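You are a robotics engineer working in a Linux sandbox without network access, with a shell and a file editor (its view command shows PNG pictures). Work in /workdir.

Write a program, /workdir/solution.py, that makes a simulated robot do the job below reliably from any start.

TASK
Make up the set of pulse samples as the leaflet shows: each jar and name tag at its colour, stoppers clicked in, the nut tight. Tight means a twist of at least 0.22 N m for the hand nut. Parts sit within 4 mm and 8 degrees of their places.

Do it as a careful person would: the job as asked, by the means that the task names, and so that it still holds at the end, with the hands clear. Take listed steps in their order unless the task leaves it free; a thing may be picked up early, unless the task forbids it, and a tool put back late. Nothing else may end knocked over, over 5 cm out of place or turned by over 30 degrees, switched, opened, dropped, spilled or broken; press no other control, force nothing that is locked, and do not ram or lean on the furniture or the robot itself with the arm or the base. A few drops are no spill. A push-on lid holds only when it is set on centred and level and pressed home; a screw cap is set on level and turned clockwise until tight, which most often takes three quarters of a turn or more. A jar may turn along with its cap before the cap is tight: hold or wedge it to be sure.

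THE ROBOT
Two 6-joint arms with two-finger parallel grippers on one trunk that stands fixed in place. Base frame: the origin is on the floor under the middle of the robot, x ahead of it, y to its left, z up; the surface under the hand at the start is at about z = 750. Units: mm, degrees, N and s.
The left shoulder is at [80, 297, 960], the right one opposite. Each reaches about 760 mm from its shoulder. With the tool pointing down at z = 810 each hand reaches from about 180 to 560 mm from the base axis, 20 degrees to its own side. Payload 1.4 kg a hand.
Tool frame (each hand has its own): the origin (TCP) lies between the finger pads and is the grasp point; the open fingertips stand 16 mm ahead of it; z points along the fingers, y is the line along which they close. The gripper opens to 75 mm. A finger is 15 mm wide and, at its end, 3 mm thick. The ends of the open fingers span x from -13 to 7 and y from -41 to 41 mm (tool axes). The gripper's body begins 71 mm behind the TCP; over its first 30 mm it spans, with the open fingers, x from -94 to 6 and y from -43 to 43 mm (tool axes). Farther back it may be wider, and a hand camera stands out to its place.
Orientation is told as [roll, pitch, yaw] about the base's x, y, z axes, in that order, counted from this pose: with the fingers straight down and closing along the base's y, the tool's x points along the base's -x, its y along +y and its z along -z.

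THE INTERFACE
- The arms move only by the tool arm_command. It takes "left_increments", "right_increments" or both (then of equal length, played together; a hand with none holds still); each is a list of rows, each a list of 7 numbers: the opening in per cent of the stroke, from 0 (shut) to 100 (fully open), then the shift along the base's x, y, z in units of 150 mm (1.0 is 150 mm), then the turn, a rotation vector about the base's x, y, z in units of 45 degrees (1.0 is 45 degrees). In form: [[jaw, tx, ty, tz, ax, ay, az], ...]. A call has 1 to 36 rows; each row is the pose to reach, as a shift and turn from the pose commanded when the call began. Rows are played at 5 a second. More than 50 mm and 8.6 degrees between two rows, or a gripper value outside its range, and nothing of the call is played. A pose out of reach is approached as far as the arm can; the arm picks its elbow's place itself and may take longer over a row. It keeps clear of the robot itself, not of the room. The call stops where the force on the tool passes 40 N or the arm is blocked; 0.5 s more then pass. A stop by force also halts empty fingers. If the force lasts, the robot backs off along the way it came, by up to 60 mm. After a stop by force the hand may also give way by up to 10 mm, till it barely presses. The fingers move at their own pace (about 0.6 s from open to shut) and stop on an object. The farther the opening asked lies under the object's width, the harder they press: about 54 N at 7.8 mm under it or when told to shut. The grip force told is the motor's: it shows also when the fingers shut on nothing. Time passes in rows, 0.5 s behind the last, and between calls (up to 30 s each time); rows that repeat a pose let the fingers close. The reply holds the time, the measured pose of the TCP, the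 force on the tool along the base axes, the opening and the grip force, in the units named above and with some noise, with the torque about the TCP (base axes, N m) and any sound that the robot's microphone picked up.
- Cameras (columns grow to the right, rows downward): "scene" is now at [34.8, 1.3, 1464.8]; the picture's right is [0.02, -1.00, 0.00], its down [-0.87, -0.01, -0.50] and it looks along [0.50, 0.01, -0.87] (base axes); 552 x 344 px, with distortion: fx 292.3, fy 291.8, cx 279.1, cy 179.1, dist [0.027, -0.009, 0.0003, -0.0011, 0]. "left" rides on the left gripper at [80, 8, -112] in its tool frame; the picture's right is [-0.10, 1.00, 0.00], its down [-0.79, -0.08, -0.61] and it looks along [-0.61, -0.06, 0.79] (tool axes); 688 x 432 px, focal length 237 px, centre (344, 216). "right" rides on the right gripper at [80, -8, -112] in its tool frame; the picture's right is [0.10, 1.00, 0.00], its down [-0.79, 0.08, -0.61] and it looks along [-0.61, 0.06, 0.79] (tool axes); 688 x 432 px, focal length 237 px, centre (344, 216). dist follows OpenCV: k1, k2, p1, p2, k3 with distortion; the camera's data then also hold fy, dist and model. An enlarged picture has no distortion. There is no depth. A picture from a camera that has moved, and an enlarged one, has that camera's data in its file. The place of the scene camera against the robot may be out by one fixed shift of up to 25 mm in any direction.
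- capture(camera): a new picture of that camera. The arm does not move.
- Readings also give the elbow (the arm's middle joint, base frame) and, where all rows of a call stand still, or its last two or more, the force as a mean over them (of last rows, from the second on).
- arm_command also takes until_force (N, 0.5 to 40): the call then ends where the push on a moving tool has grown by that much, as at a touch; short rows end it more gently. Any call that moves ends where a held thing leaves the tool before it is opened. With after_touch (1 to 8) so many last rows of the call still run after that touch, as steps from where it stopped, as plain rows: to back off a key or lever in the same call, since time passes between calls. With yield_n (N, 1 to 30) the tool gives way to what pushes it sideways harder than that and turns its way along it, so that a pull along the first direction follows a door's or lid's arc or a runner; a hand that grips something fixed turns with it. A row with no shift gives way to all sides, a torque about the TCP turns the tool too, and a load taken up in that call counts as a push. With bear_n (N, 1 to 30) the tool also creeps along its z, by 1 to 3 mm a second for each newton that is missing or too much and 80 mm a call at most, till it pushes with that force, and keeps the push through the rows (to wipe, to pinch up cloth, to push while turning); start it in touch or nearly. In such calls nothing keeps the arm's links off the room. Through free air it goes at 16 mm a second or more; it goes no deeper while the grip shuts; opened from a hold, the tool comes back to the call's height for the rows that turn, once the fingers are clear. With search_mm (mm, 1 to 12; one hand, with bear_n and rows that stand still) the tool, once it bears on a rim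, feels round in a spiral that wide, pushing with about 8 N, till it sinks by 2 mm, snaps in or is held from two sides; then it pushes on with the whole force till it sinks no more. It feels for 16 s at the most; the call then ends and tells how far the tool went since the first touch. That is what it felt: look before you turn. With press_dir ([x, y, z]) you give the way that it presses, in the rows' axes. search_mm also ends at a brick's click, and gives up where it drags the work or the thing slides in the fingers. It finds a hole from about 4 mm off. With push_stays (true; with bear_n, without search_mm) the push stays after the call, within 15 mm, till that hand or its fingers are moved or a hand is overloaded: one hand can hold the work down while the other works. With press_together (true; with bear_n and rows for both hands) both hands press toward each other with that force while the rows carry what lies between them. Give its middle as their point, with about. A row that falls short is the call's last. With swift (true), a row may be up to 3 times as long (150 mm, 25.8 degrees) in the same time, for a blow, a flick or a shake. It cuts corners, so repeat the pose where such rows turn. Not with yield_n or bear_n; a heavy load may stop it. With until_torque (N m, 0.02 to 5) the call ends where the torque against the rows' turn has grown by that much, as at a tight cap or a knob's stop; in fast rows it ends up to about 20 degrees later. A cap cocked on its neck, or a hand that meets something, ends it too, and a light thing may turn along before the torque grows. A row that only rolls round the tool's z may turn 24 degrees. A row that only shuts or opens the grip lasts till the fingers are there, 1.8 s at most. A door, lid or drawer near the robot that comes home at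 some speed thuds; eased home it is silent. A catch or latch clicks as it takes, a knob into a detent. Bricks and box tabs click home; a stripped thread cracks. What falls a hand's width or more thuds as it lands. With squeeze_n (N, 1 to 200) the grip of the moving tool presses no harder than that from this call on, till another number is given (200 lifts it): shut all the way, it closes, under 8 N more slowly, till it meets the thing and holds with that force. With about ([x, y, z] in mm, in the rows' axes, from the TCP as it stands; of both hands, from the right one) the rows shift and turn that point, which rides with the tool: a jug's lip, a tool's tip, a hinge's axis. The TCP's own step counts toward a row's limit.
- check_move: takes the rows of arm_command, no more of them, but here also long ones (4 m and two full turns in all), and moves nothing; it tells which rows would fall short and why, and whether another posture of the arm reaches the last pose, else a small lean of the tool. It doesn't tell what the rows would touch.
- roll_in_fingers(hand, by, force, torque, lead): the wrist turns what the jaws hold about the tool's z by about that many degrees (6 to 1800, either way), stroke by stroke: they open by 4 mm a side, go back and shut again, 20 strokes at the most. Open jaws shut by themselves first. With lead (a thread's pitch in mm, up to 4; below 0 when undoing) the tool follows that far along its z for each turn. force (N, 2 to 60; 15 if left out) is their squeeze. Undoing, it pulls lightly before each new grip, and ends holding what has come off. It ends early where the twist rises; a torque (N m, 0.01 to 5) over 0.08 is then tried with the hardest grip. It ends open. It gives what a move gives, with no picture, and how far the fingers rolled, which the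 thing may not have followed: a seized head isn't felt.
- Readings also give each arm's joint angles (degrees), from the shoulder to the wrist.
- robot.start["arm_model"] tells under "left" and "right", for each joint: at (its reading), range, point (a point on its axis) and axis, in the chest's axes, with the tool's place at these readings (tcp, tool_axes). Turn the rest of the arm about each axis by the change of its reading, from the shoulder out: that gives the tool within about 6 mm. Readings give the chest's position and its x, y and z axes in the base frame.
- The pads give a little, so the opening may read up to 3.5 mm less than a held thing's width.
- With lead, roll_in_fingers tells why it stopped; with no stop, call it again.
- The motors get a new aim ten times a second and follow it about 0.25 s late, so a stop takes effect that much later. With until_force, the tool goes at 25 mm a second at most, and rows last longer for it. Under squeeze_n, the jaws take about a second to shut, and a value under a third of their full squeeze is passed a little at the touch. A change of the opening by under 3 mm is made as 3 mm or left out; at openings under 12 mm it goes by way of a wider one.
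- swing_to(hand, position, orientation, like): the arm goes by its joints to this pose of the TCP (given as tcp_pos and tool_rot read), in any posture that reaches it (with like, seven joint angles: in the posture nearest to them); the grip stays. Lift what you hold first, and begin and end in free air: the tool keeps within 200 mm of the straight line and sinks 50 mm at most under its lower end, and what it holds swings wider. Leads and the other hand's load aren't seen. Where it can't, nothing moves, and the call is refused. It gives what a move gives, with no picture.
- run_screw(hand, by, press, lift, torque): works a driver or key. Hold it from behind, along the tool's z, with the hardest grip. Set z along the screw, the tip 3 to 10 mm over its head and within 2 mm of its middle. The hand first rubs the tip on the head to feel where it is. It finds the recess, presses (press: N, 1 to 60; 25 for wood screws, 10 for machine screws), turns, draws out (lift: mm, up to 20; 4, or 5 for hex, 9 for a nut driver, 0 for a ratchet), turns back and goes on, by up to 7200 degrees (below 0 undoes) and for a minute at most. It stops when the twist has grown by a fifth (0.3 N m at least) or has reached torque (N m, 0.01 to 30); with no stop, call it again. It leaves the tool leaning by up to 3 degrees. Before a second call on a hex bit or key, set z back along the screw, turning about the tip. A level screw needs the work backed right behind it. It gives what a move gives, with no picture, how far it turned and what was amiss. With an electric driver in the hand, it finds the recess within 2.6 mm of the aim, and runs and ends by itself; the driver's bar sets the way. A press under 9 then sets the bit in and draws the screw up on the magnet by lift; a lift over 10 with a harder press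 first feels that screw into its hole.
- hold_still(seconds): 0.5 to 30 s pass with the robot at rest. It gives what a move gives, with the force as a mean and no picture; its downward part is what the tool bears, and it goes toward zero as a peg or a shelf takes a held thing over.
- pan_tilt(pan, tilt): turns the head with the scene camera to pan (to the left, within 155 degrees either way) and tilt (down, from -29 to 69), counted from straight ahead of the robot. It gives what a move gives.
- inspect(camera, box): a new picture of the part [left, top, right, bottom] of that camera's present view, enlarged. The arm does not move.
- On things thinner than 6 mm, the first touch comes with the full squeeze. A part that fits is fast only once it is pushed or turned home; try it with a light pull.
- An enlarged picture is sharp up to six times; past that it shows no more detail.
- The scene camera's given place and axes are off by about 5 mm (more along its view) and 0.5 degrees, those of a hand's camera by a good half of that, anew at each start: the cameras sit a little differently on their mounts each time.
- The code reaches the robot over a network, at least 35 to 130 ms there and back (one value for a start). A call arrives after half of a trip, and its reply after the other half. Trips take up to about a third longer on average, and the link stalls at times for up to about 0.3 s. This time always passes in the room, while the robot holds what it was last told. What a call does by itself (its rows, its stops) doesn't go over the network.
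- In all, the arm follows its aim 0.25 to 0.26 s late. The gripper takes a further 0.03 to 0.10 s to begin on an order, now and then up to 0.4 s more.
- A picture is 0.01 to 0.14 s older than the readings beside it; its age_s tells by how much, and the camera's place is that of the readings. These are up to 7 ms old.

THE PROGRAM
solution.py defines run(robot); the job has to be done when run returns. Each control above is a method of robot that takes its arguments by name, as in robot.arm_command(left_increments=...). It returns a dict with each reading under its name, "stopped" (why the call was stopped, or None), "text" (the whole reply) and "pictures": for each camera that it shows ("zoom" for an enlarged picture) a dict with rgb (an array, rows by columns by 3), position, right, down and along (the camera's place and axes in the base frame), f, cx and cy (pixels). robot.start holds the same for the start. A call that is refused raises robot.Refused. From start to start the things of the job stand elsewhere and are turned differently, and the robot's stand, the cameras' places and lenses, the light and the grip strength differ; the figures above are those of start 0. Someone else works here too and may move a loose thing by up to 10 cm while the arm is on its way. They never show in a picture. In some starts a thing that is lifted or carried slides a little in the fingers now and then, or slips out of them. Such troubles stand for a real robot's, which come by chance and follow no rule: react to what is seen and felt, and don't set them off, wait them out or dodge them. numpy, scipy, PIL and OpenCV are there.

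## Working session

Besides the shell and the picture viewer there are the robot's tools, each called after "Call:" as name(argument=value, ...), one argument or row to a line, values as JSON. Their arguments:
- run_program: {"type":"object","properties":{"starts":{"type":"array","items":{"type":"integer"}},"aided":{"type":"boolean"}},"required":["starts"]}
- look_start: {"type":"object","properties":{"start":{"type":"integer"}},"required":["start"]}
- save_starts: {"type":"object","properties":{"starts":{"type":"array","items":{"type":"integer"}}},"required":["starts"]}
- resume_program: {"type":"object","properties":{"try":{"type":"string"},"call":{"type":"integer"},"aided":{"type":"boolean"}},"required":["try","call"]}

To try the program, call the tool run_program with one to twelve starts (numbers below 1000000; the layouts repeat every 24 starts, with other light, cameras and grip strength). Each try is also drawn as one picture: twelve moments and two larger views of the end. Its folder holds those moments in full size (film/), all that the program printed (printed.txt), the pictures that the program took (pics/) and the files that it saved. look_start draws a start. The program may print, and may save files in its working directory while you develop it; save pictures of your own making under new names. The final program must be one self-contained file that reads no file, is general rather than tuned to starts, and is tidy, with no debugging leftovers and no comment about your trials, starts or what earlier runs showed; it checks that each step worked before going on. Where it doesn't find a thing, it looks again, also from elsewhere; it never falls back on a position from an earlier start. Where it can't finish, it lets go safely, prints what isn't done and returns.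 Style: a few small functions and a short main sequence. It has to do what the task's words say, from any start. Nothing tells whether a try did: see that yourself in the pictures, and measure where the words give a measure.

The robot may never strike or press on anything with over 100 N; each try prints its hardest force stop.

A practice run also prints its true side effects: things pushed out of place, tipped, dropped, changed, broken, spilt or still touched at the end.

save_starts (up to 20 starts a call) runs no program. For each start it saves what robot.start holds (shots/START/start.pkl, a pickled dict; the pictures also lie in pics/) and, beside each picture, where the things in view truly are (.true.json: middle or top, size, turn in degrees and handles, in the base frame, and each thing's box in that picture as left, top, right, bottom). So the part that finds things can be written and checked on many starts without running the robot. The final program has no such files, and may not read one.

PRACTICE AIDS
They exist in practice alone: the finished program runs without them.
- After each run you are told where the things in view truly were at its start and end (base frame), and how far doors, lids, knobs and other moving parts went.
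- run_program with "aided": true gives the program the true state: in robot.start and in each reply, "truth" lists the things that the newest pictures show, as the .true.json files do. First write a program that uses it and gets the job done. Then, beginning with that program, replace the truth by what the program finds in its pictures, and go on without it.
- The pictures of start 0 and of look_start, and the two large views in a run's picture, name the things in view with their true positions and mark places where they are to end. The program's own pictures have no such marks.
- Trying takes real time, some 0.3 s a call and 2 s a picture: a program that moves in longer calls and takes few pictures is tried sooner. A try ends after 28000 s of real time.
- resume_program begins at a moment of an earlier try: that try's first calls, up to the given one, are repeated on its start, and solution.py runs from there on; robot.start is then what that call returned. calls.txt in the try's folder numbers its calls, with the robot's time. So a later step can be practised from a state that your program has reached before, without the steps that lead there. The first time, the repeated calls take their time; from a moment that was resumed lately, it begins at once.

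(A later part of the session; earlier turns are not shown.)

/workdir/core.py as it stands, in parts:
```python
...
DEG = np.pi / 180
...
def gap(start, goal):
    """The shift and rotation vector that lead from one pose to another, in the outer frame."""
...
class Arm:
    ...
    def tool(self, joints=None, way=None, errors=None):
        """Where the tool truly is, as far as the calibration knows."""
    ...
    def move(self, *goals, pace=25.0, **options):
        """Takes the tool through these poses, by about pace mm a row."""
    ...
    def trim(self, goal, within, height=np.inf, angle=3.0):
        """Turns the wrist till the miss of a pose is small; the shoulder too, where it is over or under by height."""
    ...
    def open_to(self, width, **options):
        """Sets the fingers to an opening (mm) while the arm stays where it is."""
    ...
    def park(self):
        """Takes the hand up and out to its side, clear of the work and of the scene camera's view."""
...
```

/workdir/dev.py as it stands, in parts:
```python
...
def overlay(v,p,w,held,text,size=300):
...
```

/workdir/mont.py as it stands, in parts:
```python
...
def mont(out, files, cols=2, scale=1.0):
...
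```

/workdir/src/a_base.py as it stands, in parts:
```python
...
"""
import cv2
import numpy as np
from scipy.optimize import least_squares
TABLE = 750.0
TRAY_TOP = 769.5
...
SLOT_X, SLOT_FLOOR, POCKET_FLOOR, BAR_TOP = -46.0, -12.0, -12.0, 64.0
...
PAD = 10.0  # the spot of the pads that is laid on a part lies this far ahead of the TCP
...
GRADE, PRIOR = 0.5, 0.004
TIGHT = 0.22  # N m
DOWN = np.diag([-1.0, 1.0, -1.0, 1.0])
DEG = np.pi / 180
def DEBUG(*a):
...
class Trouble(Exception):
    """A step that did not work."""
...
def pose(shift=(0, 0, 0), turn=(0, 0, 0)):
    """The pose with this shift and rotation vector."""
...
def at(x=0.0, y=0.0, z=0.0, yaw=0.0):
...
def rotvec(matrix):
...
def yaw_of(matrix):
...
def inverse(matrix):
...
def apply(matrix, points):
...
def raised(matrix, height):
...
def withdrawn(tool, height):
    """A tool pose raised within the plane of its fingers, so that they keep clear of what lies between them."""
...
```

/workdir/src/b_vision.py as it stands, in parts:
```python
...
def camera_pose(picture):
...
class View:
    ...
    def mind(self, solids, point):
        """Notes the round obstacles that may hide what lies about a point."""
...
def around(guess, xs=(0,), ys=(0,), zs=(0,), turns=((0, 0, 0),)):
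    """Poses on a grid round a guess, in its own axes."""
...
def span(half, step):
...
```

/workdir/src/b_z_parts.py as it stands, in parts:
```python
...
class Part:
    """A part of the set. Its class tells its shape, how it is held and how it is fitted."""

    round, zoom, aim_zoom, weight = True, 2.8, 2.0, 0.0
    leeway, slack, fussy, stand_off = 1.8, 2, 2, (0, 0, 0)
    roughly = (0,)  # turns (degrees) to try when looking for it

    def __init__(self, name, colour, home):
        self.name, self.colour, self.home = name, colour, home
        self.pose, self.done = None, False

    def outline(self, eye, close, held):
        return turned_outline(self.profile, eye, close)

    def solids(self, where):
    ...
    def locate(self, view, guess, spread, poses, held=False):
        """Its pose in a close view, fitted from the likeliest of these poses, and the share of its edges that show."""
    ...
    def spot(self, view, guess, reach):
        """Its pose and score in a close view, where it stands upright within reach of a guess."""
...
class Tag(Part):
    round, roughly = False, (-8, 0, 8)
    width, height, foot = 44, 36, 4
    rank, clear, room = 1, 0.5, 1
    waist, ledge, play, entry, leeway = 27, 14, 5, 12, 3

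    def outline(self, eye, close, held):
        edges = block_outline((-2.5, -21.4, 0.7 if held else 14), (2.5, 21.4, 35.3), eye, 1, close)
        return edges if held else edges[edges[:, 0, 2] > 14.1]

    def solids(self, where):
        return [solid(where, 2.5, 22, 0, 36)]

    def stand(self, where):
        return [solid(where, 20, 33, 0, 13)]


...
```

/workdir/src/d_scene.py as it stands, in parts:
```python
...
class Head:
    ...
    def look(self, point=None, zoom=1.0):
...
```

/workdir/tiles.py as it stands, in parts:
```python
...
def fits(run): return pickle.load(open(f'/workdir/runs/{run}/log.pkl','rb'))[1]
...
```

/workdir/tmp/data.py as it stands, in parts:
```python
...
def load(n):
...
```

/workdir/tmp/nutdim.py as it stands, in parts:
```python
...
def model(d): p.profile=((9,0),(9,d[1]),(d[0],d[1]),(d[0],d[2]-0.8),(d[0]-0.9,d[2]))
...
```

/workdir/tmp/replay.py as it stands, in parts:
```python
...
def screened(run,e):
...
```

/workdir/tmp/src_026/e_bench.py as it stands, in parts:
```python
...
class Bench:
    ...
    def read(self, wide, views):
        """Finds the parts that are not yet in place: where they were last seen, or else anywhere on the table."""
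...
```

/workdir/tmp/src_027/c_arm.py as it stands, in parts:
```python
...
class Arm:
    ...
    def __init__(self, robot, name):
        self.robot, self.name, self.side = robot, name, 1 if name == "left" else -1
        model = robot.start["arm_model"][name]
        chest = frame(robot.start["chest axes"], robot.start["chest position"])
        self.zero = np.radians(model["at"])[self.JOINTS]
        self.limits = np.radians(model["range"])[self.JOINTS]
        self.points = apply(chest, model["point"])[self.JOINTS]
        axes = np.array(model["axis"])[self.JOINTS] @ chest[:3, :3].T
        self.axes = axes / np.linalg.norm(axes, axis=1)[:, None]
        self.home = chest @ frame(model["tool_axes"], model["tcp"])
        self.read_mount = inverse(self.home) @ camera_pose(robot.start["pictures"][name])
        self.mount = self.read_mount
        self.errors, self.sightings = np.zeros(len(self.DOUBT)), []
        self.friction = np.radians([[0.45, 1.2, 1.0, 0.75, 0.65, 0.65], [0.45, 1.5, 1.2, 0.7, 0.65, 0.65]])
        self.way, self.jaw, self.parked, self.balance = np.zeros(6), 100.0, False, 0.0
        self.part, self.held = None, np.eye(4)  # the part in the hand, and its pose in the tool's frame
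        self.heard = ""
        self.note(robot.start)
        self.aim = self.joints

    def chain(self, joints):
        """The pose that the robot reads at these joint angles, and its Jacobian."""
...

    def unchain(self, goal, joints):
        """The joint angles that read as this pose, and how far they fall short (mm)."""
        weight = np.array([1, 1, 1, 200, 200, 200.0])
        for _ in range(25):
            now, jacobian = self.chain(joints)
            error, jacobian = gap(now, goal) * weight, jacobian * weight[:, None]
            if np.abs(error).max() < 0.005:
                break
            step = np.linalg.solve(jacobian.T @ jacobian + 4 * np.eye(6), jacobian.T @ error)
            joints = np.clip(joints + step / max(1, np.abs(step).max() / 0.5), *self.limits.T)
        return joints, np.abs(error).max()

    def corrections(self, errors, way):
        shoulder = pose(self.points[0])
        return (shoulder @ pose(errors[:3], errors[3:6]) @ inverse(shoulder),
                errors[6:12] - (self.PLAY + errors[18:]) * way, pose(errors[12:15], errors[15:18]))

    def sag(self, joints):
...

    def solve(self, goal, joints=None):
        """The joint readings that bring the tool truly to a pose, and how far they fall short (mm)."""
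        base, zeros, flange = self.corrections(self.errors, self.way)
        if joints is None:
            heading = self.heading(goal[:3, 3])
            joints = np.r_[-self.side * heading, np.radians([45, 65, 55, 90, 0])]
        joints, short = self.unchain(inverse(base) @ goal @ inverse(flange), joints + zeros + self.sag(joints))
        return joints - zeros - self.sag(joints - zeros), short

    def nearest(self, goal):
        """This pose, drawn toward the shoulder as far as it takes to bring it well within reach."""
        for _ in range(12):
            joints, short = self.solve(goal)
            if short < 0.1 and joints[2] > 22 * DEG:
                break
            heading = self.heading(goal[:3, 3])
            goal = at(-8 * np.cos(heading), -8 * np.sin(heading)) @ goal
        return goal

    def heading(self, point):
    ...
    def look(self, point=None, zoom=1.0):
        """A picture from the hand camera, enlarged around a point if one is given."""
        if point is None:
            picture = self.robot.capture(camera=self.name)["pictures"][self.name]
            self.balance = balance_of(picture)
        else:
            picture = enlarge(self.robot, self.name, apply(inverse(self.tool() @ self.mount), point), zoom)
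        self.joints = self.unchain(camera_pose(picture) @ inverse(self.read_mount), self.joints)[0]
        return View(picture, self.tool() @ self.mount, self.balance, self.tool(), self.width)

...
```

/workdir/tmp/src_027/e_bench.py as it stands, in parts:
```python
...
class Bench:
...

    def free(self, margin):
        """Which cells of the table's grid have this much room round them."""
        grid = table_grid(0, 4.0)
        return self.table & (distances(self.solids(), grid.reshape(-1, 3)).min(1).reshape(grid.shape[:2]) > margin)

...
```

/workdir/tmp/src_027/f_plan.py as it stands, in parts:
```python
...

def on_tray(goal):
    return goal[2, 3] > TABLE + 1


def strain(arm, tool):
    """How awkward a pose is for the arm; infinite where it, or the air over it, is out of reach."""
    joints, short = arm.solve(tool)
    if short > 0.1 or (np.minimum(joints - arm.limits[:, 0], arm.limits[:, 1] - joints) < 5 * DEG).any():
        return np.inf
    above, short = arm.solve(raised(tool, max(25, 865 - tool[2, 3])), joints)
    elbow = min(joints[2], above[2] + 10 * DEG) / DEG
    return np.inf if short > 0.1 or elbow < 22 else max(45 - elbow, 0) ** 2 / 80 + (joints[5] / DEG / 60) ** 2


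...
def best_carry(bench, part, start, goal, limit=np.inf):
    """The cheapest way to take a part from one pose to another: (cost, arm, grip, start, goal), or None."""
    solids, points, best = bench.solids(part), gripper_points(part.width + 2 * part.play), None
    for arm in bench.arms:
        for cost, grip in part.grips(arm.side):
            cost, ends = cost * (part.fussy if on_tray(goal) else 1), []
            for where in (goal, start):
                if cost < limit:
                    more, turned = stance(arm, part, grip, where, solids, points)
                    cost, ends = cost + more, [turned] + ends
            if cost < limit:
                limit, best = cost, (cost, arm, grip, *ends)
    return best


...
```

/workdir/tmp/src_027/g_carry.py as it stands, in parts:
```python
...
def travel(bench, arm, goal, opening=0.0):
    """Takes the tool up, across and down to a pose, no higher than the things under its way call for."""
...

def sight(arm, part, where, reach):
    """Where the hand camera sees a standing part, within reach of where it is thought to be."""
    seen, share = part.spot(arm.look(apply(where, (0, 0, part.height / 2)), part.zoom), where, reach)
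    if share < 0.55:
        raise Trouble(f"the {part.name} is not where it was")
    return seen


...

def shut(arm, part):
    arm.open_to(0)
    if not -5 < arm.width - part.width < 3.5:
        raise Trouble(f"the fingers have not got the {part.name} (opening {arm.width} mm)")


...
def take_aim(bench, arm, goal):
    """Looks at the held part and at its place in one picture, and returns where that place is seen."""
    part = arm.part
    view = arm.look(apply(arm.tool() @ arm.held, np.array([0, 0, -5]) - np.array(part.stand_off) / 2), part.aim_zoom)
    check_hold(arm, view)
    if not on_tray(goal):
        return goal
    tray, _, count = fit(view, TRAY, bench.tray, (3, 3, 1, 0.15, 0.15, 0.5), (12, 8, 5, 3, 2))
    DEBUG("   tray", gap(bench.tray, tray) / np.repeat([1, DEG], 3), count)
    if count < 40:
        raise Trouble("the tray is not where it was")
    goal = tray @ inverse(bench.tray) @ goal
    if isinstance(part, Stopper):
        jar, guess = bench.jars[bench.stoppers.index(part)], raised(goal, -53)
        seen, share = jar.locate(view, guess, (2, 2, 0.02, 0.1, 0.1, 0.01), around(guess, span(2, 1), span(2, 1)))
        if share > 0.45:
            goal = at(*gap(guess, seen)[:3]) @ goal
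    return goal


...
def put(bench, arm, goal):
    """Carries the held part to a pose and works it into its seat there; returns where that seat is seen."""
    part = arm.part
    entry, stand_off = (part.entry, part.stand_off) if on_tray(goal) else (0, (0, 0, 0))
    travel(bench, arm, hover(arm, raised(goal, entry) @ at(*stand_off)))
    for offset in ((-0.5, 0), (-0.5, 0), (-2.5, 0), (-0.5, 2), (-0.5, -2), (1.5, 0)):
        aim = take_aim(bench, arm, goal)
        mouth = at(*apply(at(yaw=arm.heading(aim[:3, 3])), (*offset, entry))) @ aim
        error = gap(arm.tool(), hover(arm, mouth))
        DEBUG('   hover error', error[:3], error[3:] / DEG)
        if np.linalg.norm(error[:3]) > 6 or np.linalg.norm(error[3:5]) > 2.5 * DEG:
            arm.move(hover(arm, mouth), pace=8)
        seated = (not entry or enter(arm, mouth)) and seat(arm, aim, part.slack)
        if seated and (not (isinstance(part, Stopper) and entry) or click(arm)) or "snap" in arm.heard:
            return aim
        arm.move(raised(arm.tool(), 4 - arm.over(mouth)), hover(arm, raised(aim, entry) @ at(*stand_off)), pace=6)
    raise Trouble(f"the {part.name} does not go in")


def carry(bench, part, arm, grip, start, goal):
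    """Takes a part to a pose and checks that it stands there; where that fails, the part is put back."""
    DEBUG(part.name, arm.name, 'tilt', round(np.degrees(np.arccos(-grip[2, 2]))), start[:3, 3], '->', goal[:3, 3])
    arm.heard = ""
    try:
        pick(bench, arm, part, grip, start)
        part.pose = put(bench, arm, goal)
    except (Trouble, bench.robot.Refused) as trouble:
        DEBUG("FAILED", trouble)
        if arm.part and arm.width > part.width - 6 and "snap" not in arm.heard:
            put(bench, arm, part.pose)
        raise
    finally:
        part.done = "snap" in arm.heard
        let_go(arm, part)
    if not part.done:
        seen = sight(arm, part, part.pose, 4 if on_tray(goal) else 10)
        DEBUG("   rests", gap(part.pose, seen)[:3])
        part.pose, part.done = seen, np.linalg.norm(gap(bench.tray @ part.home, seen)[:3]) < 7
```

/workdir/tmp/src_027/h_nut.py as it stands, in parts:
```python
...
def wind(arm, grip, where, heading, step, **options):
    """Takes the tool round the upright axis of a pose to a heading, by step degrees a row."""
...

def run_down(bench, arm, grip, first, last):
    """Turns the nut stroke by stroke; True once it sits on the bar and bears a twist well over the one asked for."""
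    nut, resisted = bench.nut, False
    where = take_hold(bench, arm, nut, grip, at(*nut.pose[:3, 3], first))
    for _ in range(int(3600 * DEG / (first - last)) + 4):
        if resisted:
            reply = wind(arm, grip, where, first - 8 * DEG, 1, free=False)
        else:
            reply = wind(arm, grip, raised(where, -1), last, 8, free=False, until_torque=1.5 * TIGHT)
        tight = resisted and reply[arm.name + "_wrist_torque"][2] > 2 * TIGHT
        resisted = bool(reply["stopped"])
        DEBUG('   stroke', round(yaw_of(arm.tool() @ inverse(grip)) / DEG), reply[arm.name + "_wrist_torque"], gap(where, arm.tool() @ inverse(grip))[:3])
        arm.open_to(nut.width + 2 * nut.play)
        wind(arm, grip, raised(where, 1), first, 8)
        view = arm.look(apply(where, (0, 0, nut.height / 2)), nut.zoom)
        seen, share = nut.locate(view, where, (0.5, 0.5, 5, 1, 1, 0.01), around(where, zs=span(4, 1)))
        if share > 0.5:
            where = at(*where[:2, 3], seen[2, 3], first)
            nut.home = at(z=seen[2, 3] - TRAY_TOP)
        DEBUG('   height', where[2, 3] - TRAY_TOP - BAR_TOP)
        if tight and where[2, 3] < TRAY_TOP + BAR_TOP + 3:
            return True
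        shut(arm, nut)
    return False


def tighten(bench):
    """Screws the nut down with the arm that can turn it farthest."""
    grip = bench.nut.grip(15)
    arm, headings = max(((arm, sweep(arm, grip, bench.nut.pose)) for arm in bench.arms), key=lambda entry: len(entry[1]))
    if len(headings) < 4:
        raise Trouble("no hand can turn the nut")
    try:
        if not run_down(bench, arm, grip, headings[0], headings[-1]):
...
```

```bash
cd /workdir && python summ.py runs/027_start96 runs/027_start99 | cut -c1-330
```

```text
== runs/027_start96
red jar          L15  290, 305      s.96 s.93 G0.7 h.88 T324 S r r L-1 s.89 =1,2,2 #84
orange jar       L30  389, 418      s.94 s.99 G1.6 h.30 h.94 T135 S r r r L1 s.89(4) =2,2,3 #105
white jar        L20  448, 325      s.91 s.94 G3.1 h.82 T179 S r r L2 s.89(4) =-0,3,3 #124
green jar        L15  555, 322      s.93 s.94 G5.0 h.86 T154 S r L0 s.91(3) =-0,3,2 #142
black jar        L15  555, 401      s.96 s.93 G4.6 h.89 T203 S r L-1 s.93(4) =1,4,2 #160
yellow jar       L30  597, 563      s.93(3) s.90 G-3.9 h.77 T125 S r L0 s.38(4) !!SETBACK the yellow jar is not where it was
yellow jar       L15  456, -15      s.81 s.66 G1.8 h.72 T108 S L1 s.78(4) =3,2,2 #211
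stop orange jar  R15  401,-264      s.86 s.85 G0.8 h.75 T209 s.66 S r L2 P14 P20 #232
stop white jar   R15  405,-333      s.84 s.87 G0.8 h.74 T207 s.69 S L2 P14 P20 #250
stop yellow jar  R15  477,-317      s.88 s.88 G-0.4 h.74 T255 s.66 S L2 P14 P20 #267
stop green jar   R25  486,-414      s.91 s.81 G1.7 h.79 T205 s.82 S r L2 P14 P20 #284
stop red jar     R15  469,-471>rest s.85 s.87 G-1.2 h.81 L0 s.79(3) =3,0,1
stop red jar     L15  301,   0      s.88 s.90 G2.0 h.67 h.66 T233 s.70 S L1 P14 P20 #320
stop black jar   R30  633,-410>rest s.87 s.77 G-1.5 h.80 L-0 s.82 =3,-1,0
stop black jar   L15  301,  -1      s.86 s.92 G-0.3 h.71 T210 s.75 S L1 P14 P20 P26 #358
black tag        L15  530,  79      s.96 s.85 G-1.6 h1.0 T160 S r r r h.96 T155 S r r r h.99 T158 S L1 s.98 =-1,1,2 #390
red tag          R15  538,-162      s1.0 s1.0 G2.3 h.97 T201 S L1 s.99 =-0,-1,1
red tag          L15  410, -81      s1.0 s1.0 G2.3 h.98 T187 S r L1 s.96(3) =-2,-0,2 #431
green tag        L20  540, 144      s1.0 s.77 G-0.8 h.92 T218 S L1 s1.0(4) =-0,3,2 #448
yellow tag       L20  551, 209      s1.0 s1.0 G0.1 h.99 T198 S r L1 s.91(3) =0,2,2 #465
white tag        R20  528, -30      s.85(6) s.74(8) G-0.2 h.51 h.84(5)<7> T182 S r r r h.71 T193 S r r r h.72 T196 S r r L-0 s.88 =-2,-0,2 #504
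orange tag       R15  533, -96      s1.0 s1.0 G-1.1 h.97 T100 S r r r h.97 T109 S L1 s.98 =-0,-1,1 #526
keeper bar       L17  617,  25      s.97 s.97 G-0.1 h.87 T172 S L-2 s.77 =1,-0,-1 #549
hand nut         L40  707, 312>rest s.81(3) s.83 G7.7 !!FAILED the fingers do not get down round the hand nut !!SETBACK the fingers do not get down round the hand nut
hand nut         L40  706, 312>rest s.85(4) s.80 G-1.7 h.69 h.61(10)<13> L0 s.85(5) =4,-3,1
hand nut         L15  302,  -3      s.70 s.71 G1.1 h.74 T153 S L1 s.71 =-0,0,2 #603 s.79 s.68 G-2.2 |-123:0.06 s.74 z7.5 |-123:0.17 s.73 z7.0 |-123:0.08 s.74 z5.7 |-123:0.1 s.70 z5.8 |-123:0.11 s.68 z5.4 |-123:0.09 s.69 z4.7 |-123:0.1 s.78 z3.8 |-123:0.12 s.72 z3.1 |-123:0.16 s.70 z2.7 |-123:0.12 s.73 z2.2 |-123:0.1 s.71 z1.7 |-
== runs/027_start99
red jar          L15  307, 252      s.96 s.94 G0.3 h.89 T302 S L0 s.89(3) =1,2,2 #78
orange jar       L30  312, 420      s.79 s.91 G0.4 h.89 T130 S r L1 s.88(4) =1,3,2 #97
white jar        L20  401, 411      s.95 s.94 G0.9 h.78 T175 S r r L0 s.86(4) =1,4,2 #118
green jar        L15  490, 340      s.94 s.94 G2.5 h.87 T134 S r L0 s.89(4) =2,2,2 #136
black jar        L15  513, 414      s.96 s.92 G4.8 h.87 T195 S r L-0 s.95(3) =0,3,2 #154
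yellow jar       L25  623, 440      s.97 s.99 G1.5 h.71 T154 S r L0 s.76(3) =2,2,2 #175
stop orange jar  R15  410,-241      s.85 s.85 G1.0 h.76 T194 s.71 S L2 P14 P20 P26 #195
stop white jar   R15  413,-424      s.86 s.88 G0.7 h.71 T207 s.65 S r L2 P14 P20 #211
stop yellow jar  R15  494,-332      s.87 s.87 G-1.0 h.75 T235 s.75 S L2 P14 P20 #228
stop green jar   R20  538,-464      s.89 s.90 G0.8 h.77 T210 s.77 S L2 P14 P20 #245
stop red jar     R30  649,-452      s.86 s.88 G0.3 h.79 T136 s.81 S L2 P14 P20 #265
stop black jar   R35  689,-321>rest s.83 s.74 G-2.7 h.78 L-1 s.83 =-1,1,1
stop black jar   L15  297,   1      s.91 s.87 G1.5 h.71 T195 s.70 S L2 P14 P20 #299
black tag        L20  564,  67      s.96 s.99 G3.5 h.69 h.94 T151 S L1 s1.0 =-1,-0,2 #313
red tag          R15  551,-187      s1.0 s1.0 G-2.6 h1.0 T196 S r L0 s.99 =-1,-1,2
red tag          L15  423, -89      s1.0 s1.0 G-3.0 h1.0 T173 S r r r h.98 T173 S r L1 s.99 =-1,-0,2 #361
green tag        L20  558, 133      s.99 s.89 G1.3 h.91 T195 S r L1 s.99(3) =-1,2,2 #378
yellow tag       L20  552, 198      s1.0 s.70 G-0.8 h.91 T186 S r L2 s.93 =1,2,2 #397
white tag        R20  553, -55      s.99 s.73 G1.8 h.65 h.82 T164 S r r r h.79 T184 S r r r h.82 T177 S r L0 s1.0 =-2,0,2 #435
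orange tag       R15  552,-121      s1.0 s1.0 G-0.6 h.94 T100 S r r r h.97 T101 S r r r h.97 T105 S r L0 s.99 =-1,-0,1 #471
keeper bar       R34  662,  22      s.95 s.91 G-2.4 h.90 T83 S r L25 r L26 r L27 r h.81 T72 S L-0 s.82 =1,1,-0 #505
hand nut         L15  588, 276      s.76 s.75 G-0.8 h.88 T152 S r L1 s.73 =1,2,1 #526 s.75 s.72 G0.6 |-123:0.05 s.67 z6.7 |-123:0.08 s.66 z6.6 |-123:0.1 s.65 z5.9 |-123:0.07 s.63 z4.6 |-123:0.09 s.66 z4.6 |-123:0.1 s.70 z4.3 |-123:0.06 s.57 z3.1 |-123:0.11 s.43<3> z3.1 |-123:0.1 s.42<3> z3.1 |-123:0.04 s.53 z0.6 |-123:0.07 s.46 
```

```bash
cd /workdir && python - <<'EOF'
import re
def sub(path, old, new, n=1):
    s=open(path).read(); assert s.count(old)==n, (path, old, s.count(old)); open(path,'w').write(s.replace(old,new))
A='src/c_arm.py'
sub(A,'''        self.limits = np.radians(model["range"])[self.JOINTS]
''','''        self.limits = np.radians(np.add(model["range"], [3, -3]))[self.JOINTS]
''')
s=open(A).read()
i=s.index('    def unchain('); j=s.index('    def corrections(')
s=s[:i]+s[j:]
i=s.index('    def solve('); j=s.index('    def nearest(')
s=s[:i]+'''    def solve(self, goal, joints=None):
        """The joint readings that bring the tool truly to a pose, and how far they fall short (mm)."""
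        base, zeros, flange = self.corrections(self.errors, self.way)
        if joints is None:
            joints = np.r_[-self.side * self.heading(goal[:3, 3]), np.radians([45, 65, 55, 90, 0])]
        goal, weight = inverse(base) @ goal @ inverse(flange), np.repeat([1, 200], 3)
        for _ in range(25):
            now, jacobian = self.chain(joints + zeros + self.sag(joints))
            error, jacobian = gap(now, goal) * weight, jacobian * weight[:, None]
            if np.abs(error).max() < 0.005:
                break
            step = np.linalg.solve(jacobian.T @ jacobian + 4 * np.eye(6), jacobian.T @ error)
            joints = np.clip(joints + step / max(1, np.abs(step).max() / 0.5), *self.limits.T)
        return joints, np.abs(error).max()

'''+s[j:]
open(A,'w').write(s)
sub(A,'''        self.joints = self.unchain(camera_pose(picture) @ inverse(self.read_mount), self.joints)[0]
''','''        read, jacobian = self.chain(self.joints)
        self.joints = self.joints + np.linalg.solve(jacobian, gap(read, camera_pose(picture) @ inverse(self.read_mount)))
''')
sub('src/f_plan.py','< 5 * DEG).any()','< 2 * DEG).any()')
EOF
grep -n "unchain" -r src dev.py tmp/*.py tiles.py | head; python - <<'EOF'
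import pickle,numpy as np
s=pickle.load(open('/workdir/shots/24/start.pkl','rb')) if __import__('os').path.exists('/workdir/shots/24/start.pkl') else None
import glob; print(glob.glob('/workdir/shots/*')[:5])
if s: print(s['arm_model']['left']['range'], s['arm_model']['right']['range'])
EOF
python tmp/depth.py 027_start96,027_start98,027_start99 Tag
```

```text
tmp/cal3.py:21:                q,sh=a.unchain(cam@inverse(a.read_mount),a.solve(tool)[0])
tmp/core_027.py:634:    def unchain(self, goal, joints):
tmp/core_027.py:667:        joints, short = self.unchain(inverse(base) @ goal @ inverse(flange), joints + zeros + self.sag(joints))
tmp/core_027.py:840:        self.joints = self.unchain(camera_pose(picture) @ inverse(self.read_mount), self.joints)[0]
tmp/data.py:47:            qc=a.unchain(cmd,a.joints)[0]
tmp/dims.py:8:        a=arms[f['run'],name]; q,sh=a.unchain(cam@inverse(a.read_mount),a.solve(f['tool'])[0]); t=a.tool(q,np.zeros(6)); d=np.linalg.norm(gap(t,f['tool'])[:3])+sh
['/workdir/shots/3', '/workdir/shots/23', '/workdir/shots/8', '/workdir/shots/5', '/workdir/shots/17']
t96 367 bla pick 0.85 s 1.00 ray fit -0.0 free 1.4 free+pitch 1.4 (-0.0 deg) rz -0.73 s(0.3,1.4) r(0.6,1.4) r(0.6,1.0) r(0.8,0.9)
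t96 376 bla           s 0.97 ray fit -0.0 free 0.9 free+pitch 1.1 (1.1 deg) rz -0.73 s(-0.5,-0.1) r(0.3,-0.1) r(0.5,-0.1) r(1.1,-0.1)
t96 384 bla           s 0.99 ray fit -0.0 free 1.3 free+pitch 1.3 (-0.1 deg) rz -0.73 s(-0.6,-4.6) l(-1.9,0.5)
t96 402 red pick 1.00 s 0.97 ray fit -0.0 free 0.5 free+pitch -0.0 (-0.4 deg) rz -0.75 s(-0.3,-6.4) l(-0.7,0.5)
t96 421 red pick 1.00 s 0.98 ray fit 0.0 free 0.8 free+pitch 0.6 (-0.4 deg) rz -0.73 s(0.2,1.1) r(-1.3,-4.3) l(-2.3,1.2)
t96 440 gre pick 0.77 s 0.92 ray fit -0.0 free 0.9 free+pitch 0.6 (-0.2 deg) rz -0.68 s(-0.2,-3.2) l(-1.2,0.6)
t96 457 yel pick 1.00 s 0.98 ray fit 0.0 free 1.4 free+pitch 1.4 (-0.1 deg) rz -0.68 s(-0.2,-2.0) r(-0.9,-5.2) l(-1.7,0.9)
t96 478 whi           s 0.83 ray fit 5.1 free 5.1 free+pitch 5.1 (6.6 deg) rz -0.71 s(0.7,-0.3) r(1.1,-0.4) r(0.9,-0.5) r(1.3,-0.5)
t96 486 whi           s 0.72 ray fit 0.0 free -0.4 free+pitch -0.4 (0.0 deg) rz -0.63 s(0.6,-0.5) r(0.7,-0.4) r(1.1,-0.5) r(1.0,-0.7)
t96 495 whi           s 0.69 ray fit -0.0 free 1.1 free+pitch 1.1 (0.3 deg) rz -0.63 s(0.1,-0.6) r(0.1,-0.6) r(-1.5,-7.0) l(-3.1,-0.3)
t96 513 ora pick 1.00 s 0.97 ray fit 0.0 free 1.0 free+pitch 0.1 (-0.8 deg) rz -0.74 s(1.2,1.1) r(2.0,1.0) r(2.3,0.8) r(2.6,0.8)
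t96 520 ora           s 0.98 ray fit -0.0 free 0.8 free+pitch 0.3 (-0.5 deg) rz -0.74 s(-0.9,-6.4) l(-0.7,0.8)
t98 350 bla pick 0.94 s 0.94 ray fit 0.0 free 0.7 free+pitch 0.5 (-0.2 deg) rz -0.72 s(1.7,1.6) r(2.0,1.6) r(1.7,1.6) r(1.7,1.2)
t98 360 bla           s 0.97 ray fit 0.0 free 0.5 free+pitch 0.4 (-0.3 deg) rz -0.71 s(-1.6,-5.9) l(-1.8,1.0)
t98 380 red pick 1.00 s 0.95 ray fit -0.0 free 0.9 free+pitch 0.3 (-0.5 deg) rz -0.75 s(-0.8,-7.1) l(-0.9,1.2)
t98 399 red pick 1.00 s 0.99 ray fit -0.0 free 1.3 free+pitch 1.1 (-0.3 deg) rz -0.72 s(1.1,1.6) r(1.2,1.6) r(1.9,1.7) r(2.2,1.7)
t98 408 red           s 0.97 ray fit 0.0 free 0.8 free+pitch 0.9 (-0.0 deg) rz -0.71 s(0.5,0.2) r(0.7,0.2) r(0.9,0.5) r(1.1,0.5)
t98 416 red           s 0.97 ray fit -0.0 free 0.8 free+pitch 1.1 (0.2 deg) rz -0.71 s(-0.3,0.1) r(0.1,-6.6) l(-1.6,1.3)
t98 436 gre pick 0.56 s 0.94 ray fit -0.0 free 3.2 free+pitch 2.6 (-0.6 deg) rz -0.68 s(0.8,2.7) r(1.8,2.6) r(1.9,2.6) r(2.2,2.5)
t98 445 gre           s 0.92 ray fit -0.0 free 2.3 free+pitch 1.6 (-1.0 deg) rz -0.67 s(1.2,1.6) r(1.9,1.4) r(2.3,1.5) r(2.2,1.5)
t98 454 gre           s 0.91 ray fit 0.0 free 2.1 free+pitch 1.7 (-0.6 deg) rz -0.67 s(0.6,1.7) r(2.3,1.4) r(2.8,1.3) r(1.3,1.5)
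t98 462 gre           s 0.91 ray fit 0.0 free 2.1 free+pitch 1.7 (-0.6 deg) rz -0.67 s(1.7,1.6) r(3.9,1.7) r(3.3,1.7) r(0.7,1.6)
t98 472 gre           s 0.91 ray fit -0.0 free 2.0 free+pitch 1.8 (-0.3 deg) rz -0.68 s(1.4,1.9) r(2.5,1.8) r(2.1,1.8) r(2.3,1.7)
t98 481 gre           s 0.90 ray fit 0.0 free 1.9 free+pitch 2.0 (-0.0 deg) rz -0.68 s(0.7,1.5) r(2.0,1.6) r(2.1,1.5) r(2.3,1.5)
t98 490 gre           s 0.94 ray fit 0.0 free 2.1 free+pitch 2.4 (0.2 deg) rz -0.67 
t98 513 gre           s 0.93 ray fit 0.1 free 0.0 free+pitch -0.1 (-0.9 deg) rz -0.68 s(0.6,0.3) r(-0.8,-6.0) l(-1.4,0.9)
t98 530 yel pick 0.56 s 0.93 ray fit 0.0 free 2.4 free+pitch 2.4 (-0.2 deg) rz -0.67 s(1.6,1.9) r(2.2,1.8) r(2.5,1.8) r(1.3,1.9)
t98 537 yel           s 0.94 ray fit 0.0 free 2.0 free+pitch 1.8 (-0.5 deg) rz -0.67 s(1.0,0.8) r(3.0,1.0) r(2.3,0.7) r(0.9,0.5)
t98 545 yel           s 0.94 ray fit 0.0 free 1.9 free+pitch 1.7 (-0.5 deg) rz -0.67 s(0.5,0.1) r(-0.3,-5.0) l(-1.6,1.4)
t98 566 whi           s 0.79 ray fit 6.9 free 7.0 free+pitch 6.9 (-0.5 deg) rz -0.64 s(0.1,-1.0) r(0.0,-5.7) l(-1.0,0.5)
t98 584 ora pick 1.00 s 0.96 ray fit 0.0 free 0.9 free+pitch -0.1 (-1.2 deg) rz -0.71 s(0.8,1.3) r(3.5,1.4) r(4.0,1.3) r(3.6,1.3)
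t98 592 ora           s 0.91 ray fit 0.0 free 1.0 free+pitch 0.1 (-0.9 deg) rz -0.70 s(0.6,1.2) r(1.9,1.1) r(3.9,0.9) r(3.8,0.8)
t98 600 ora           s 0.94 ray fit -0.0 free 0.9 free+pitch 0.2 (-0.7 deg) rz -0.70 s(0.5,-4.9) l(-2.1,1.4)
t99 307 bla           s 0.93 ray fit 0.1 free 0.1 free+pitch 0.1 (-0.5 deg) rz -0.71 s(-0.9,-4.8) l(-1.5,0.8)
t99 326 red pick 1.00 s 1.00 ray fit 0.0 free 0.4 free+pitch 0.2 (-0.3 deg) rz -0.74 s(-0.0,0.1) r(-1.3,-6.2) l(-1.4,0.5)
t99 348 red pick 1.00 s 1.00 ray fit -0.0 free 0.9 free+pitch 0.6 (-0.4 deg) rz -0.74 s(1.1,1.7) r(1.8,1.6) r(1.9,1.6) r(2.0,1.3)
t99 354 red           s 0.99 ray fit -0.0 free 0.8 free+pitch 0.6 (-0.3 deg) rz -0.74 s(-0.8,-0.5) r(-2.3,-4.9) l(-1.6,0.8)
t99 370 gre pick 0.89 s 0.91 ray fit 0.0 free 0.8 free+pitch 0.1 (-1.0 deg) rz -0.70 s(0.8,1.5) r(-0.9,-4.4) l(-1.8,1.3)
t99 387 yel pick 0.70 s 0.94 ray fit -0.0 free 2.1 free+pitch 2.0 (0.3 deg) rz -0.69 s(0.2,1.1) r(-1.2,-3.8) l(-2.1,2.0)
t99 410 whi           s 0.85 ray fit -0.9 free -0.9 free+pitch -0.9 (-1.3 deg) rz -0.70 s(0.7,1.4) r(1.5,1.2) r(1.7,1.0) r(1.8,0.9)
t99 418 whi           s 0.79 ray fit -0.0 free 0.0 free+pitch 0.8 (1.1 deg) rz -0.71 s(-0.4,-0.3) r(-0.1,-0.3) r(0.0,-0.3) r(-0.1,-0.3)
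t99 426 whi           s 0.79 ray fit -0.0 free -0.3 free+pitch 0.1 (0.6 deg) rz -0.71 s(0.0,-1.0) r(-0.9,-5.9) l(-2.6,0.5)
t99 446 ora pick 1.00 s 0.92 ray fit 0.0 free 0.2 free+pitch -0.4 (-0.9 deg) rz -0.74 s(1.1,0.8) r(2.3,0.7) r(2.2,0.6) r(2.0,0.3)
t99 456 ora           s 0.97 ray fit 0.0 free 0.3 free+pitch -0.3 (-0.6 deg) rz -0.74 s(0.5,-0.6) r(0.8,-0.6) r(1.4,-0.4) r(1.1,-0.7)
t99 464 ora           s 0.97 ray fit -0.0 free 0.3 free+pitch 0.1 (-0.3 deg) rz -0.74 s(-0.0,-1.5) r(-0.1,-6.5) l(-1.0,0.2)
```

```bash
cd /workdir && python - <<'EOF'
def sub(path, old, new, n=1):
    s=open(path).read(); assert s.count(old)==n, (path, old, s.count(old)); open(path,'w').write(s.replace(old,new))
G='src/g_carry.py'
s=open(G).read()
i=s.index('def sight('); j=s.index('def shut(')
s=s[:i]+'''def close_up(bench, arm, point, zoom, *subjects):
    """An enlarged picture from a hand camera, which knows what may stand before these parts."""
    view = arm.look(point, zoom)
    view.mind(bench.solids(*subjects), point)
    return view


def sight(bench, arm, part, where, reach, otherwise=None):
    """Where the hand camera sees a standing part, within reach of where it is thought to be."""
    view = close_up(bench, arm, apply(where, (0, 0, part.height / 2)), part.zoom, part)
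    seen, share = part.spot(view, where, reach)
    if share < 0.55 and otherwise is None:
        raise Trouble(f"the {part.name} is not where it was")
    return seen if share >= 0.55 else otherwise


def check_hold(arm, view):
    """Measures the held part's pose in the tool's frame anew, allowing for a slide between the fingers."""
    part, guess, pads = arm.part, view.tool @ arm.held, view.tool @ at(z=PAD)
    yaw, seen, share = 0.01 if part.round else 3, guess, 0.0
    if part.steady:
        seen, share = part.locate(view, guess, (0.5, 0.5, 0.5, 0.4, 0.1, yaw), guess[None], held=True)
        ray = (guess[:3, 3] - view.eye) / np.linalg.norm(guess[:3, 3] - view.eye)
        seen[:3, 3] -= ray * (ray @ gap(guess, seen)[:3])
    if share < 0.7:
        poses = around(pads, span(12, 2), (0,), span(12, 2), [(0, turn * DEG, 0) for turn in span(15, 3)])
        slid, more = part.locate(view, guess, (3, 1, 3, 1, 3, yaw), poses @ inverse(pads) @ guess, held=True)
        if more > share + 0.1:
            seen, share = slid, more
    if share < 0.45 or arm.width < part.width - 6:
        raise Trouble(f"the {part.name} is not in the hand")
    arm.held = inverse(view.tool) @ seen


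def take_hold(bench, arm, part, grip, start):
    """Lowers the open fingers round a part and shuts them; returns where the part was seen."""
    over = part.height + 12 - apply(grip, (6, 0, 16))[2]
    travel(bench, arm, withdrawn(start @ grip, over), part.width + 2 * part.play)
    start = part.pose = sight(bench, arm, part, start, 12)
    for _ in range(3):
        if np.linalg.norm(gap(arm.tool(), withdrawn(start @ grip, over))[:2]) > 3:
            arm.move(withdrawn(start @ grip, over - 4), pace=10, hold=2)
        arm.move(withdrawn(start @ grip, 1), pace=8)
        arm.trim(start @ grip, 2, part.leeway)
        start = part.pose = sight(bench, arm, part, start, 6, start)
        DEBUG("   at grip", gap(start @ grip, arm.tool())[:3])
        if np.linalg.norm(gap(start @ grip, arm.tool())[:2]) < 5 and arm.over(start @ grip) < part.leeway + 2:
            shut(arm, part)
            return start
        arm.move(withdrawn(arm.tool(), over - arm.over(start @ grip)), pace=8, hold=2)
    raise Trouble(f"the fingers do not get down round the {part.name}")


'''+s[j:]
open(G,'w').write(s)
sub(G,'''    part = arm.part
    view = arm.look(apply(arm.tool() @ arm.held, np.array([0, 0, -5]) - np.array(part.stand_off) / 2), part.aim_zoom)
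    check_hold(arm, view)
    if not on_tray(goal):
        return goal
''','''    part = arm.part
    jar = bench.jars[bench.stoppers.index(part)] if part in bench.stoppers else None
    middle = apply(arm.tool() @ arm.held, np.array([0, 0, -5]) - np.array(part.stand_off) / 2)
    view = close_up(bench, arm, middle, part.aim_zoom, part, jar)
    check_hold(arm, view)
    if not bench.on_tray(goal):
        return goal
''')
sub(G,'''    if isinstance(part, Stopper):
        jar, guess = bench.jars[bench.stoppers.index(part)], raised(goal, -53)
''','''    if jar:
        guess = raised(goal, -53)
''')
sub(G,'''(part.entry, part.stand_off) if on_tray(goal) else (0, (0, 0, 0))''','''(part.entry, part.stand_off) if goal[2, 3] > TABLE + 3 else (0, (0, 0, 0))''')
sub(G,'''    for offset in ((-0.5, 0), (-0.5, 0), (-2.5, 0), (-0.5, 2), (-0.5, -2), (1.5, 0)):
        aim = take_aim(bench, arm, goal)
        mouth = at(*apply(at(yaw=arm.heading(aim[:3, 3])), (*offset, entry))) @ aim
''','''    for ahead, aside in ((0, 0), (0, 0), (-1.5, 0), (1.5, 0), (-3, 0), (0, 2), (0, -2)):
        aim = take_aim(bench, arm, goal)
        mouth = at(*apply(at(yaw=arm.heading(aim[:3, 3])), (ahead - part.creep, aside, entry))) @ aim
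''')
sub(G,'''sight(arm, part, part.pose, 4 if on_tray(goal) else 10)''','''sight(bench, arm, part, part.pose, 4 if bench.on_tray(goal) else 10)''')
F='src/f_plan.py'
sub(F,'''def on_tray(goal):
    return goal[2, 3] > TABLE + 1


''','')
sub(F,'if on_tray(goal) else 1','if bench.on_tray(goal) else 1')
sub('src/e_bench.py','''    def free(self, margin):''','''    def on_tray(self, where):
        x, y, _ = apply(inverse(self.tray), where[:3, 3])
        return -61 < x < 35 and abs(y) < 222

    def free(self, margin):''')
P='src/b_z_parts.py'
sub(P,'''    leeway, slack, fussy, stand_off = 1.8, 2, 2, (0, 0, 0)
''','''    leeway, slack, fussy, stand_off, steady, creep = 1.8, 2, 2, (0, 0, 0), True, 0.5
''')
sub(P,'''    waist, ledge, play, entry, leeway = 27, 14, 5, 12, 3
''','''    waist, ledge, play, entry, leeway, steady, creep = 27, 14, 5, 12, 3, False, 1.3
''')
H='src/h_nut.py'
s=open(H).read()
i=s.index('def run_down('); j=s.index('def tighten(')
s=s[:i]+'''def run_down(bench, arm, grip, first, last):
    """Turns the nut stroke by stroke; True once it sits on the bar and bears a twist well over the one asked for."""
    nut, resisted = bench.nut, False
    where = take_hold(bench, arm, nut, grip, at(*nut.pose[:3, 3], first))
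    for _ in range(int(3600 * DEG / (first - last)) + 4):
        if resisted:
            reply = wind(arm, grip, where, first - 9 * DEG, 1, free=False)
        else:
            reply = wind(arm, grip, raised(where, -1), last, 8, free=False, until_torque=1.7 * TIGHT)
        tight = resisted and reply[arm.name + "_wrist_torque"][2] > 2.2 * TIGHT
        resisted = bool(reply["stopped"])
        where = raised(where, PITCH * (yaw_of(arm.tool() @ inverse(grip)) - first) / (360 * DEG))
        DEBUG('   stroke', round(yaw_of(arm.tool() @ inverse(grip)) / DEG), reply[arm.name + "_wrist_torque"], gap(where, arm.tool() @ inverse(grip))[:3])
        arm.open_to(nut.width + 2 * nut.play)
        wind(arm, grip, raised(where, 1), first, 8)
        view = close_up(bench, arm, apply(where, (0, 0, nut.height / 2)), nut.zoom, nut)
        seen, share = nut.locate(view, where, (0.5, 0.5, 3, 1, 1, 0.01), around(where, zs=span(4, 1)))
        if share > 0.5:
            where = raised(where, 0.6 * gap(where, seen)[2])
        nut.home = at(z=where[2, 3] - TRAY_TOP)
        DEBUG('   height', where[2, 3] - TRAY_TOP - BAR_TOP)
        if tight and where[2, 3] < TRAY_TOP + BAR_TOP + 3:
            return True
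        shut(arm, nut)
    return False


'''+s[j:]
open(H,'w').write(s)
sub('src/a_base.py','TIGHT = 0.22  # N m\n','TIGHT, PITCH = 0.22, 1.25  # N m; mm a turn\n')
sub('src/i_main.py','''    for arm in bench.arms:
        arm.park()
''','''    for arm in bench.arms:
        with suppress(Trouble, robot.Refused):
            arm.park()
''')
sub('src/a_base.py','import cv2\n','from contextlib import suppress\n\nimport cv2\n')
EOF
./build.sh; python -c "import core"; grep -h "stroke\|height" runs/027_start96/log.txt | tail -12;  grep -h "stroke\|height" runs/027_start98/log.txt | tail -12; grep -h "stroke\|height" runs/027_start99/log.txt | tail -12
cat > tmp/heldtag.py <<'EOF'
import sys,re; sys.path.insert(0,'/workdir'); sys.path.insert(0,'/workdir/tmp')
from replay import *
T=[]
for run in sys.argv[1].split(','):
    F=fits(run)
    for i,e in enumerate(F):
        if e['cls']!='Tag' or not e['held'] or (i and F[i-1]['n']==e['n'] and F[i-1]['held']): continue
        v=screened(run,e); p=part(e); g=e['guess']
        class A: pass
        a=A(); a.part=p; a.held=inverse(v.tool)@g; a.width=44
        sh=[]
        def loc(*x,**k):
            r=Part.locate(p,*x,**k); sh.append(r[1]); return r
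        p.locate=loc
        check_hold(a,v); w=v.tool@a.held
        d=inverse(g)@w
        print(run[-3:],e['n'],e['colour'][:3],'%.2f'%sh[-1],d[:3,3],rotvec(d)/DEG,len(v.screens))
        if e['colour']=='white' or sh[-1]<0.9 or np.linalg.norm(d[:3,3])>2.5: T.append(dev.overlay(v,p,w,True,f"{run[-2:]} {e['n']} {sh[-1]:.2f}"))
mont('tmp/t.png',T[:24],6,1)
EOF
python tmp/heldtag.py 027_start96,027_start98,027_start99
```

```text
   stroke -123 [0.27, 0.26, 0.16] [-0.66  0.04  2.94]
   height 2.678639785177097
   stroke -123 [0.27, 0.26, 0.12] [-0.43  0.07  3.15]
   height 2.1660789820905393
   stroke -123 [0.08, 0.06, 0.1] [-0.13 -0.3   3.66]
   height 1.6550458005949622
   stroke -123 [-0.06, -0.18, 0.13] [-0.28  0.62  1.8 ]
   height 0.8947058985977492
   stroke 27 [-0.28, -0.19, -0.38] [ 0.66 -0.03  4.11]
   height 0.44654554268026914
   stroke 51 [-0.18, -0.22, 0.51] [0.98 0.62 4.54]
   height 1.0864213600860921
   stroke 23 [0.15, 0.13, -0.29] [ 1.52 -0.55  2.88]
   height 0.7424762593324203
   stroke 49 [0.07, 0.21, 0.41] [0.91 0.01 1.84]
   height 0.47358309183528036
   stroke 46 [-0.2, -0.16, -0.4] [ 1.19 -0.4   2.82]
   height -0.23033471034102604
   stroke 49 [0.01, 0.03, 0.35] [0.99 0.03 0.62]
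   height -0.06247153009314843
   stroke 53 [0.17, 0.24, -0.2] [ 1.19 -0.03  2.58]
   height 0.6915815855970777
   stroke 50 [-0.06, -0.04, 0.62] [1.14 0.68 1.37]
   height 0.9977310867312781
   stroke -123 [0.23, 0.32, 0.1] [-3.63 -4.47  0.58]
   height 3.0813950305978324
   stroke -123 [0.25, 0.41, 0.04] [-3.07 -3.35  0.64]
   height 0.5588168258990436
   stroke -123 [0.23, 0.55, 0.07] [-3.17 -4.22  3.08]
   height 0.5588168258990436
   stroke -123 [0.39, 0.53, 0.09] [-3.86 -4.23  0.89]
   height 0.5588168258990436
   stroke 23 [-0.41, -0.32, -0.34] [1.84 0.96 2.44]
   height 0.5588168258990436
   stroke 52 [0.11, 0.18, 0.53] [0.26 2.2  2.22]
   height 0.5588168258990436
t96 367 bla 1.00 [ 1.07  0.27 -0.93] [ 0.04 -0.03  0.46] 4
t96 376 bla 0.99 [ 0.38 -0.07 -1.14] [0.06 1.16 0.07] 4
t96 384 bla 0.99 [ 1.01 -0.18 -0.9 ] [-0.19 -0.05 -0.1 ] 4
t96 402 red 1.00 [ 0.52 -0.37  0.63] [-0.36 -0.41 -0.24] 4
t96 421 red 0.97 [ 0.41  0.3  -0.5 ] [-0.11 -0.37 -0.42] 4
t96 440 gre 0.92 [ 0.59  0.16 -0.22] [-0.02 -0.19 -0.33] 4
t96 457 yel 0.98 [ 1.03  0.19 -0.96] [ 0.06 -0.12 -0.12] 4
t96 478 whi 0.84 [ 2.97 -0.51 -4.22] [-0.71  6.69 -0.09] 4
t96 486 whi 0.91 [2.37 0.17 0.9 ] [ 0.73 -7.08  0.5 ] 4
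t96 495 whi 0.89 [2.64 0.52 0.73] [ 0.92 -7.25  0.96] 4
t96 513 ora 0.91 [ 0.22 -0.29  0.1 ] [ 0.16 -0.87  0.21] 4
t96 520 ora 0.97 [ 0.26  0.05 -0.19] [ 0.03 -0.53  0.01] 4
t98 350 bla 0.94 [0.86 0.28 0.13] [ 0.17 -0.24  0.06] 4
t98 360 bla 0.97 [ 0.29  0.01 -0.24] [ 0.23 -0.27  0.31] 4
t98 380 red 1.00 [ 0.03 -0.43 -0.34] [-0.56 -0.49 -0.07] 4
t98 399 red 1.00 [ 1.36 -0.02 -0.24] [-0.17 -0.34  0.77] 3
t98 408 red 0.98 [ 0.56 -0.11 -0.69] [-0.05  0.01 -0.16] 4
t98 416 red 0.98 [ 0.8  -0.03 -0.84] [-0.1   0.2  -0.19] 4
t98 436 gre 0.92 [ 3.   -0.19 -1.39] [-0.49 -0.34 -0.28] 4
t98 445 gre 0.90 [ 1.25  0.04 -0.96] [ 0.39 -1.01  0.49] 4
t98 454 gre 0.90 [ 1.28 -0.05 -1.08] [ 0.17 -0.65  0.27] 4
t98 462 gre 0.91 [ 1.31 -0.09 -1.08] [ 0.02 -0.58  0.11] 4
t98 472 gre 0.90 [ 1.39 -0.1  -1.21] [-0.01 -0.31  0.17] 4
t98 481 gre 0.90 [ 1.47 -0.12 -1.38] [-0.13  0.   -0.17] 4
t98 490 gre 0.97 [ 1.77 -0.18 -1.65] [-0.53  0.17 -0.47] 5
t98 513 gre 0.93 [0.9  0.24 0.97] [ 0.47 -0.83  0.66] 4
t98 530 yel 0.91 [ 2.62  0.15 -0.81] [ 0.02 -0.34  0.12] 4
t98 537 yel 0.95 [ 1.43  0.03 -1.2 ] [ 0.43 -0.51  0.35] 4
t98 545 yel 0.93 [ 1.31 -0.04 -1.13] [ 0.21 -0.58  0.34] 4
t98 566 whi 0.79 [ 6.34  0.12 -3.25] [ 0.43 -0.57  0.19] 4
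t98 584 ora 0.93 [-0.04 -0.22  0.08] [-0.08 -1.17  0.1 ] 4
t98 592 ora 0.91 [ 0.17 -0.04 -0.06] [ 0.1  -0.83  0.09] 4
t98 600 ora 0.93 [ 0.23 -0.05 -0.14] [ 0.05 -0.63  0.02] 4
t99 307 bla 0.94 [1.39 0.25 1.09] [ 0.4  -0.44  0.92] 4
t99 326 red 1.00 [ 0.09 -0.33 -0.26] [-0.3  -0.25 -0.41] 4
t99 348 red 0.98 [ 0.7   0.2  -0.16] [ 0.2  -0.42  0.12] 4
t99 354 red 0.99 [ 0.38  0.01 -0.38] [ 0.11 -0.3   0.21] 4
t99 370 gre 0.90 [0.67 0.27 0.58] [ 0.55 -1.05  0.9 ] 4
t99 387 yel 0.96 [ 1.83  0.11 -1.17] [0.02 0.3  0.45] 4
t99 410 whi 0.85 [ 0.87 -0.12  1.91] [ 0.32 -1.11  0.3 ] 4
t99 418 whi 0.79 [ 0.48 -0.   -0.61] [-0.04  1.11  0.09] 4
t99 426 whi 0.96 [-1.67 -0.08 -0.98] [-0.4   6.58 -0.02] 4
t99 446 ora 0.91 [-0.25 -0.38  0.12] [ 0.2  -0.85  0.39] 4
t99 456 ora 0.94 [-0.05 -0.05  0.22] [-0.26 -0.58 -0.28] 4
t99 464 ora 0.95 [ 0.1  -0.02 -0.03] [-0.24 -0.33 -0.25] 4
```

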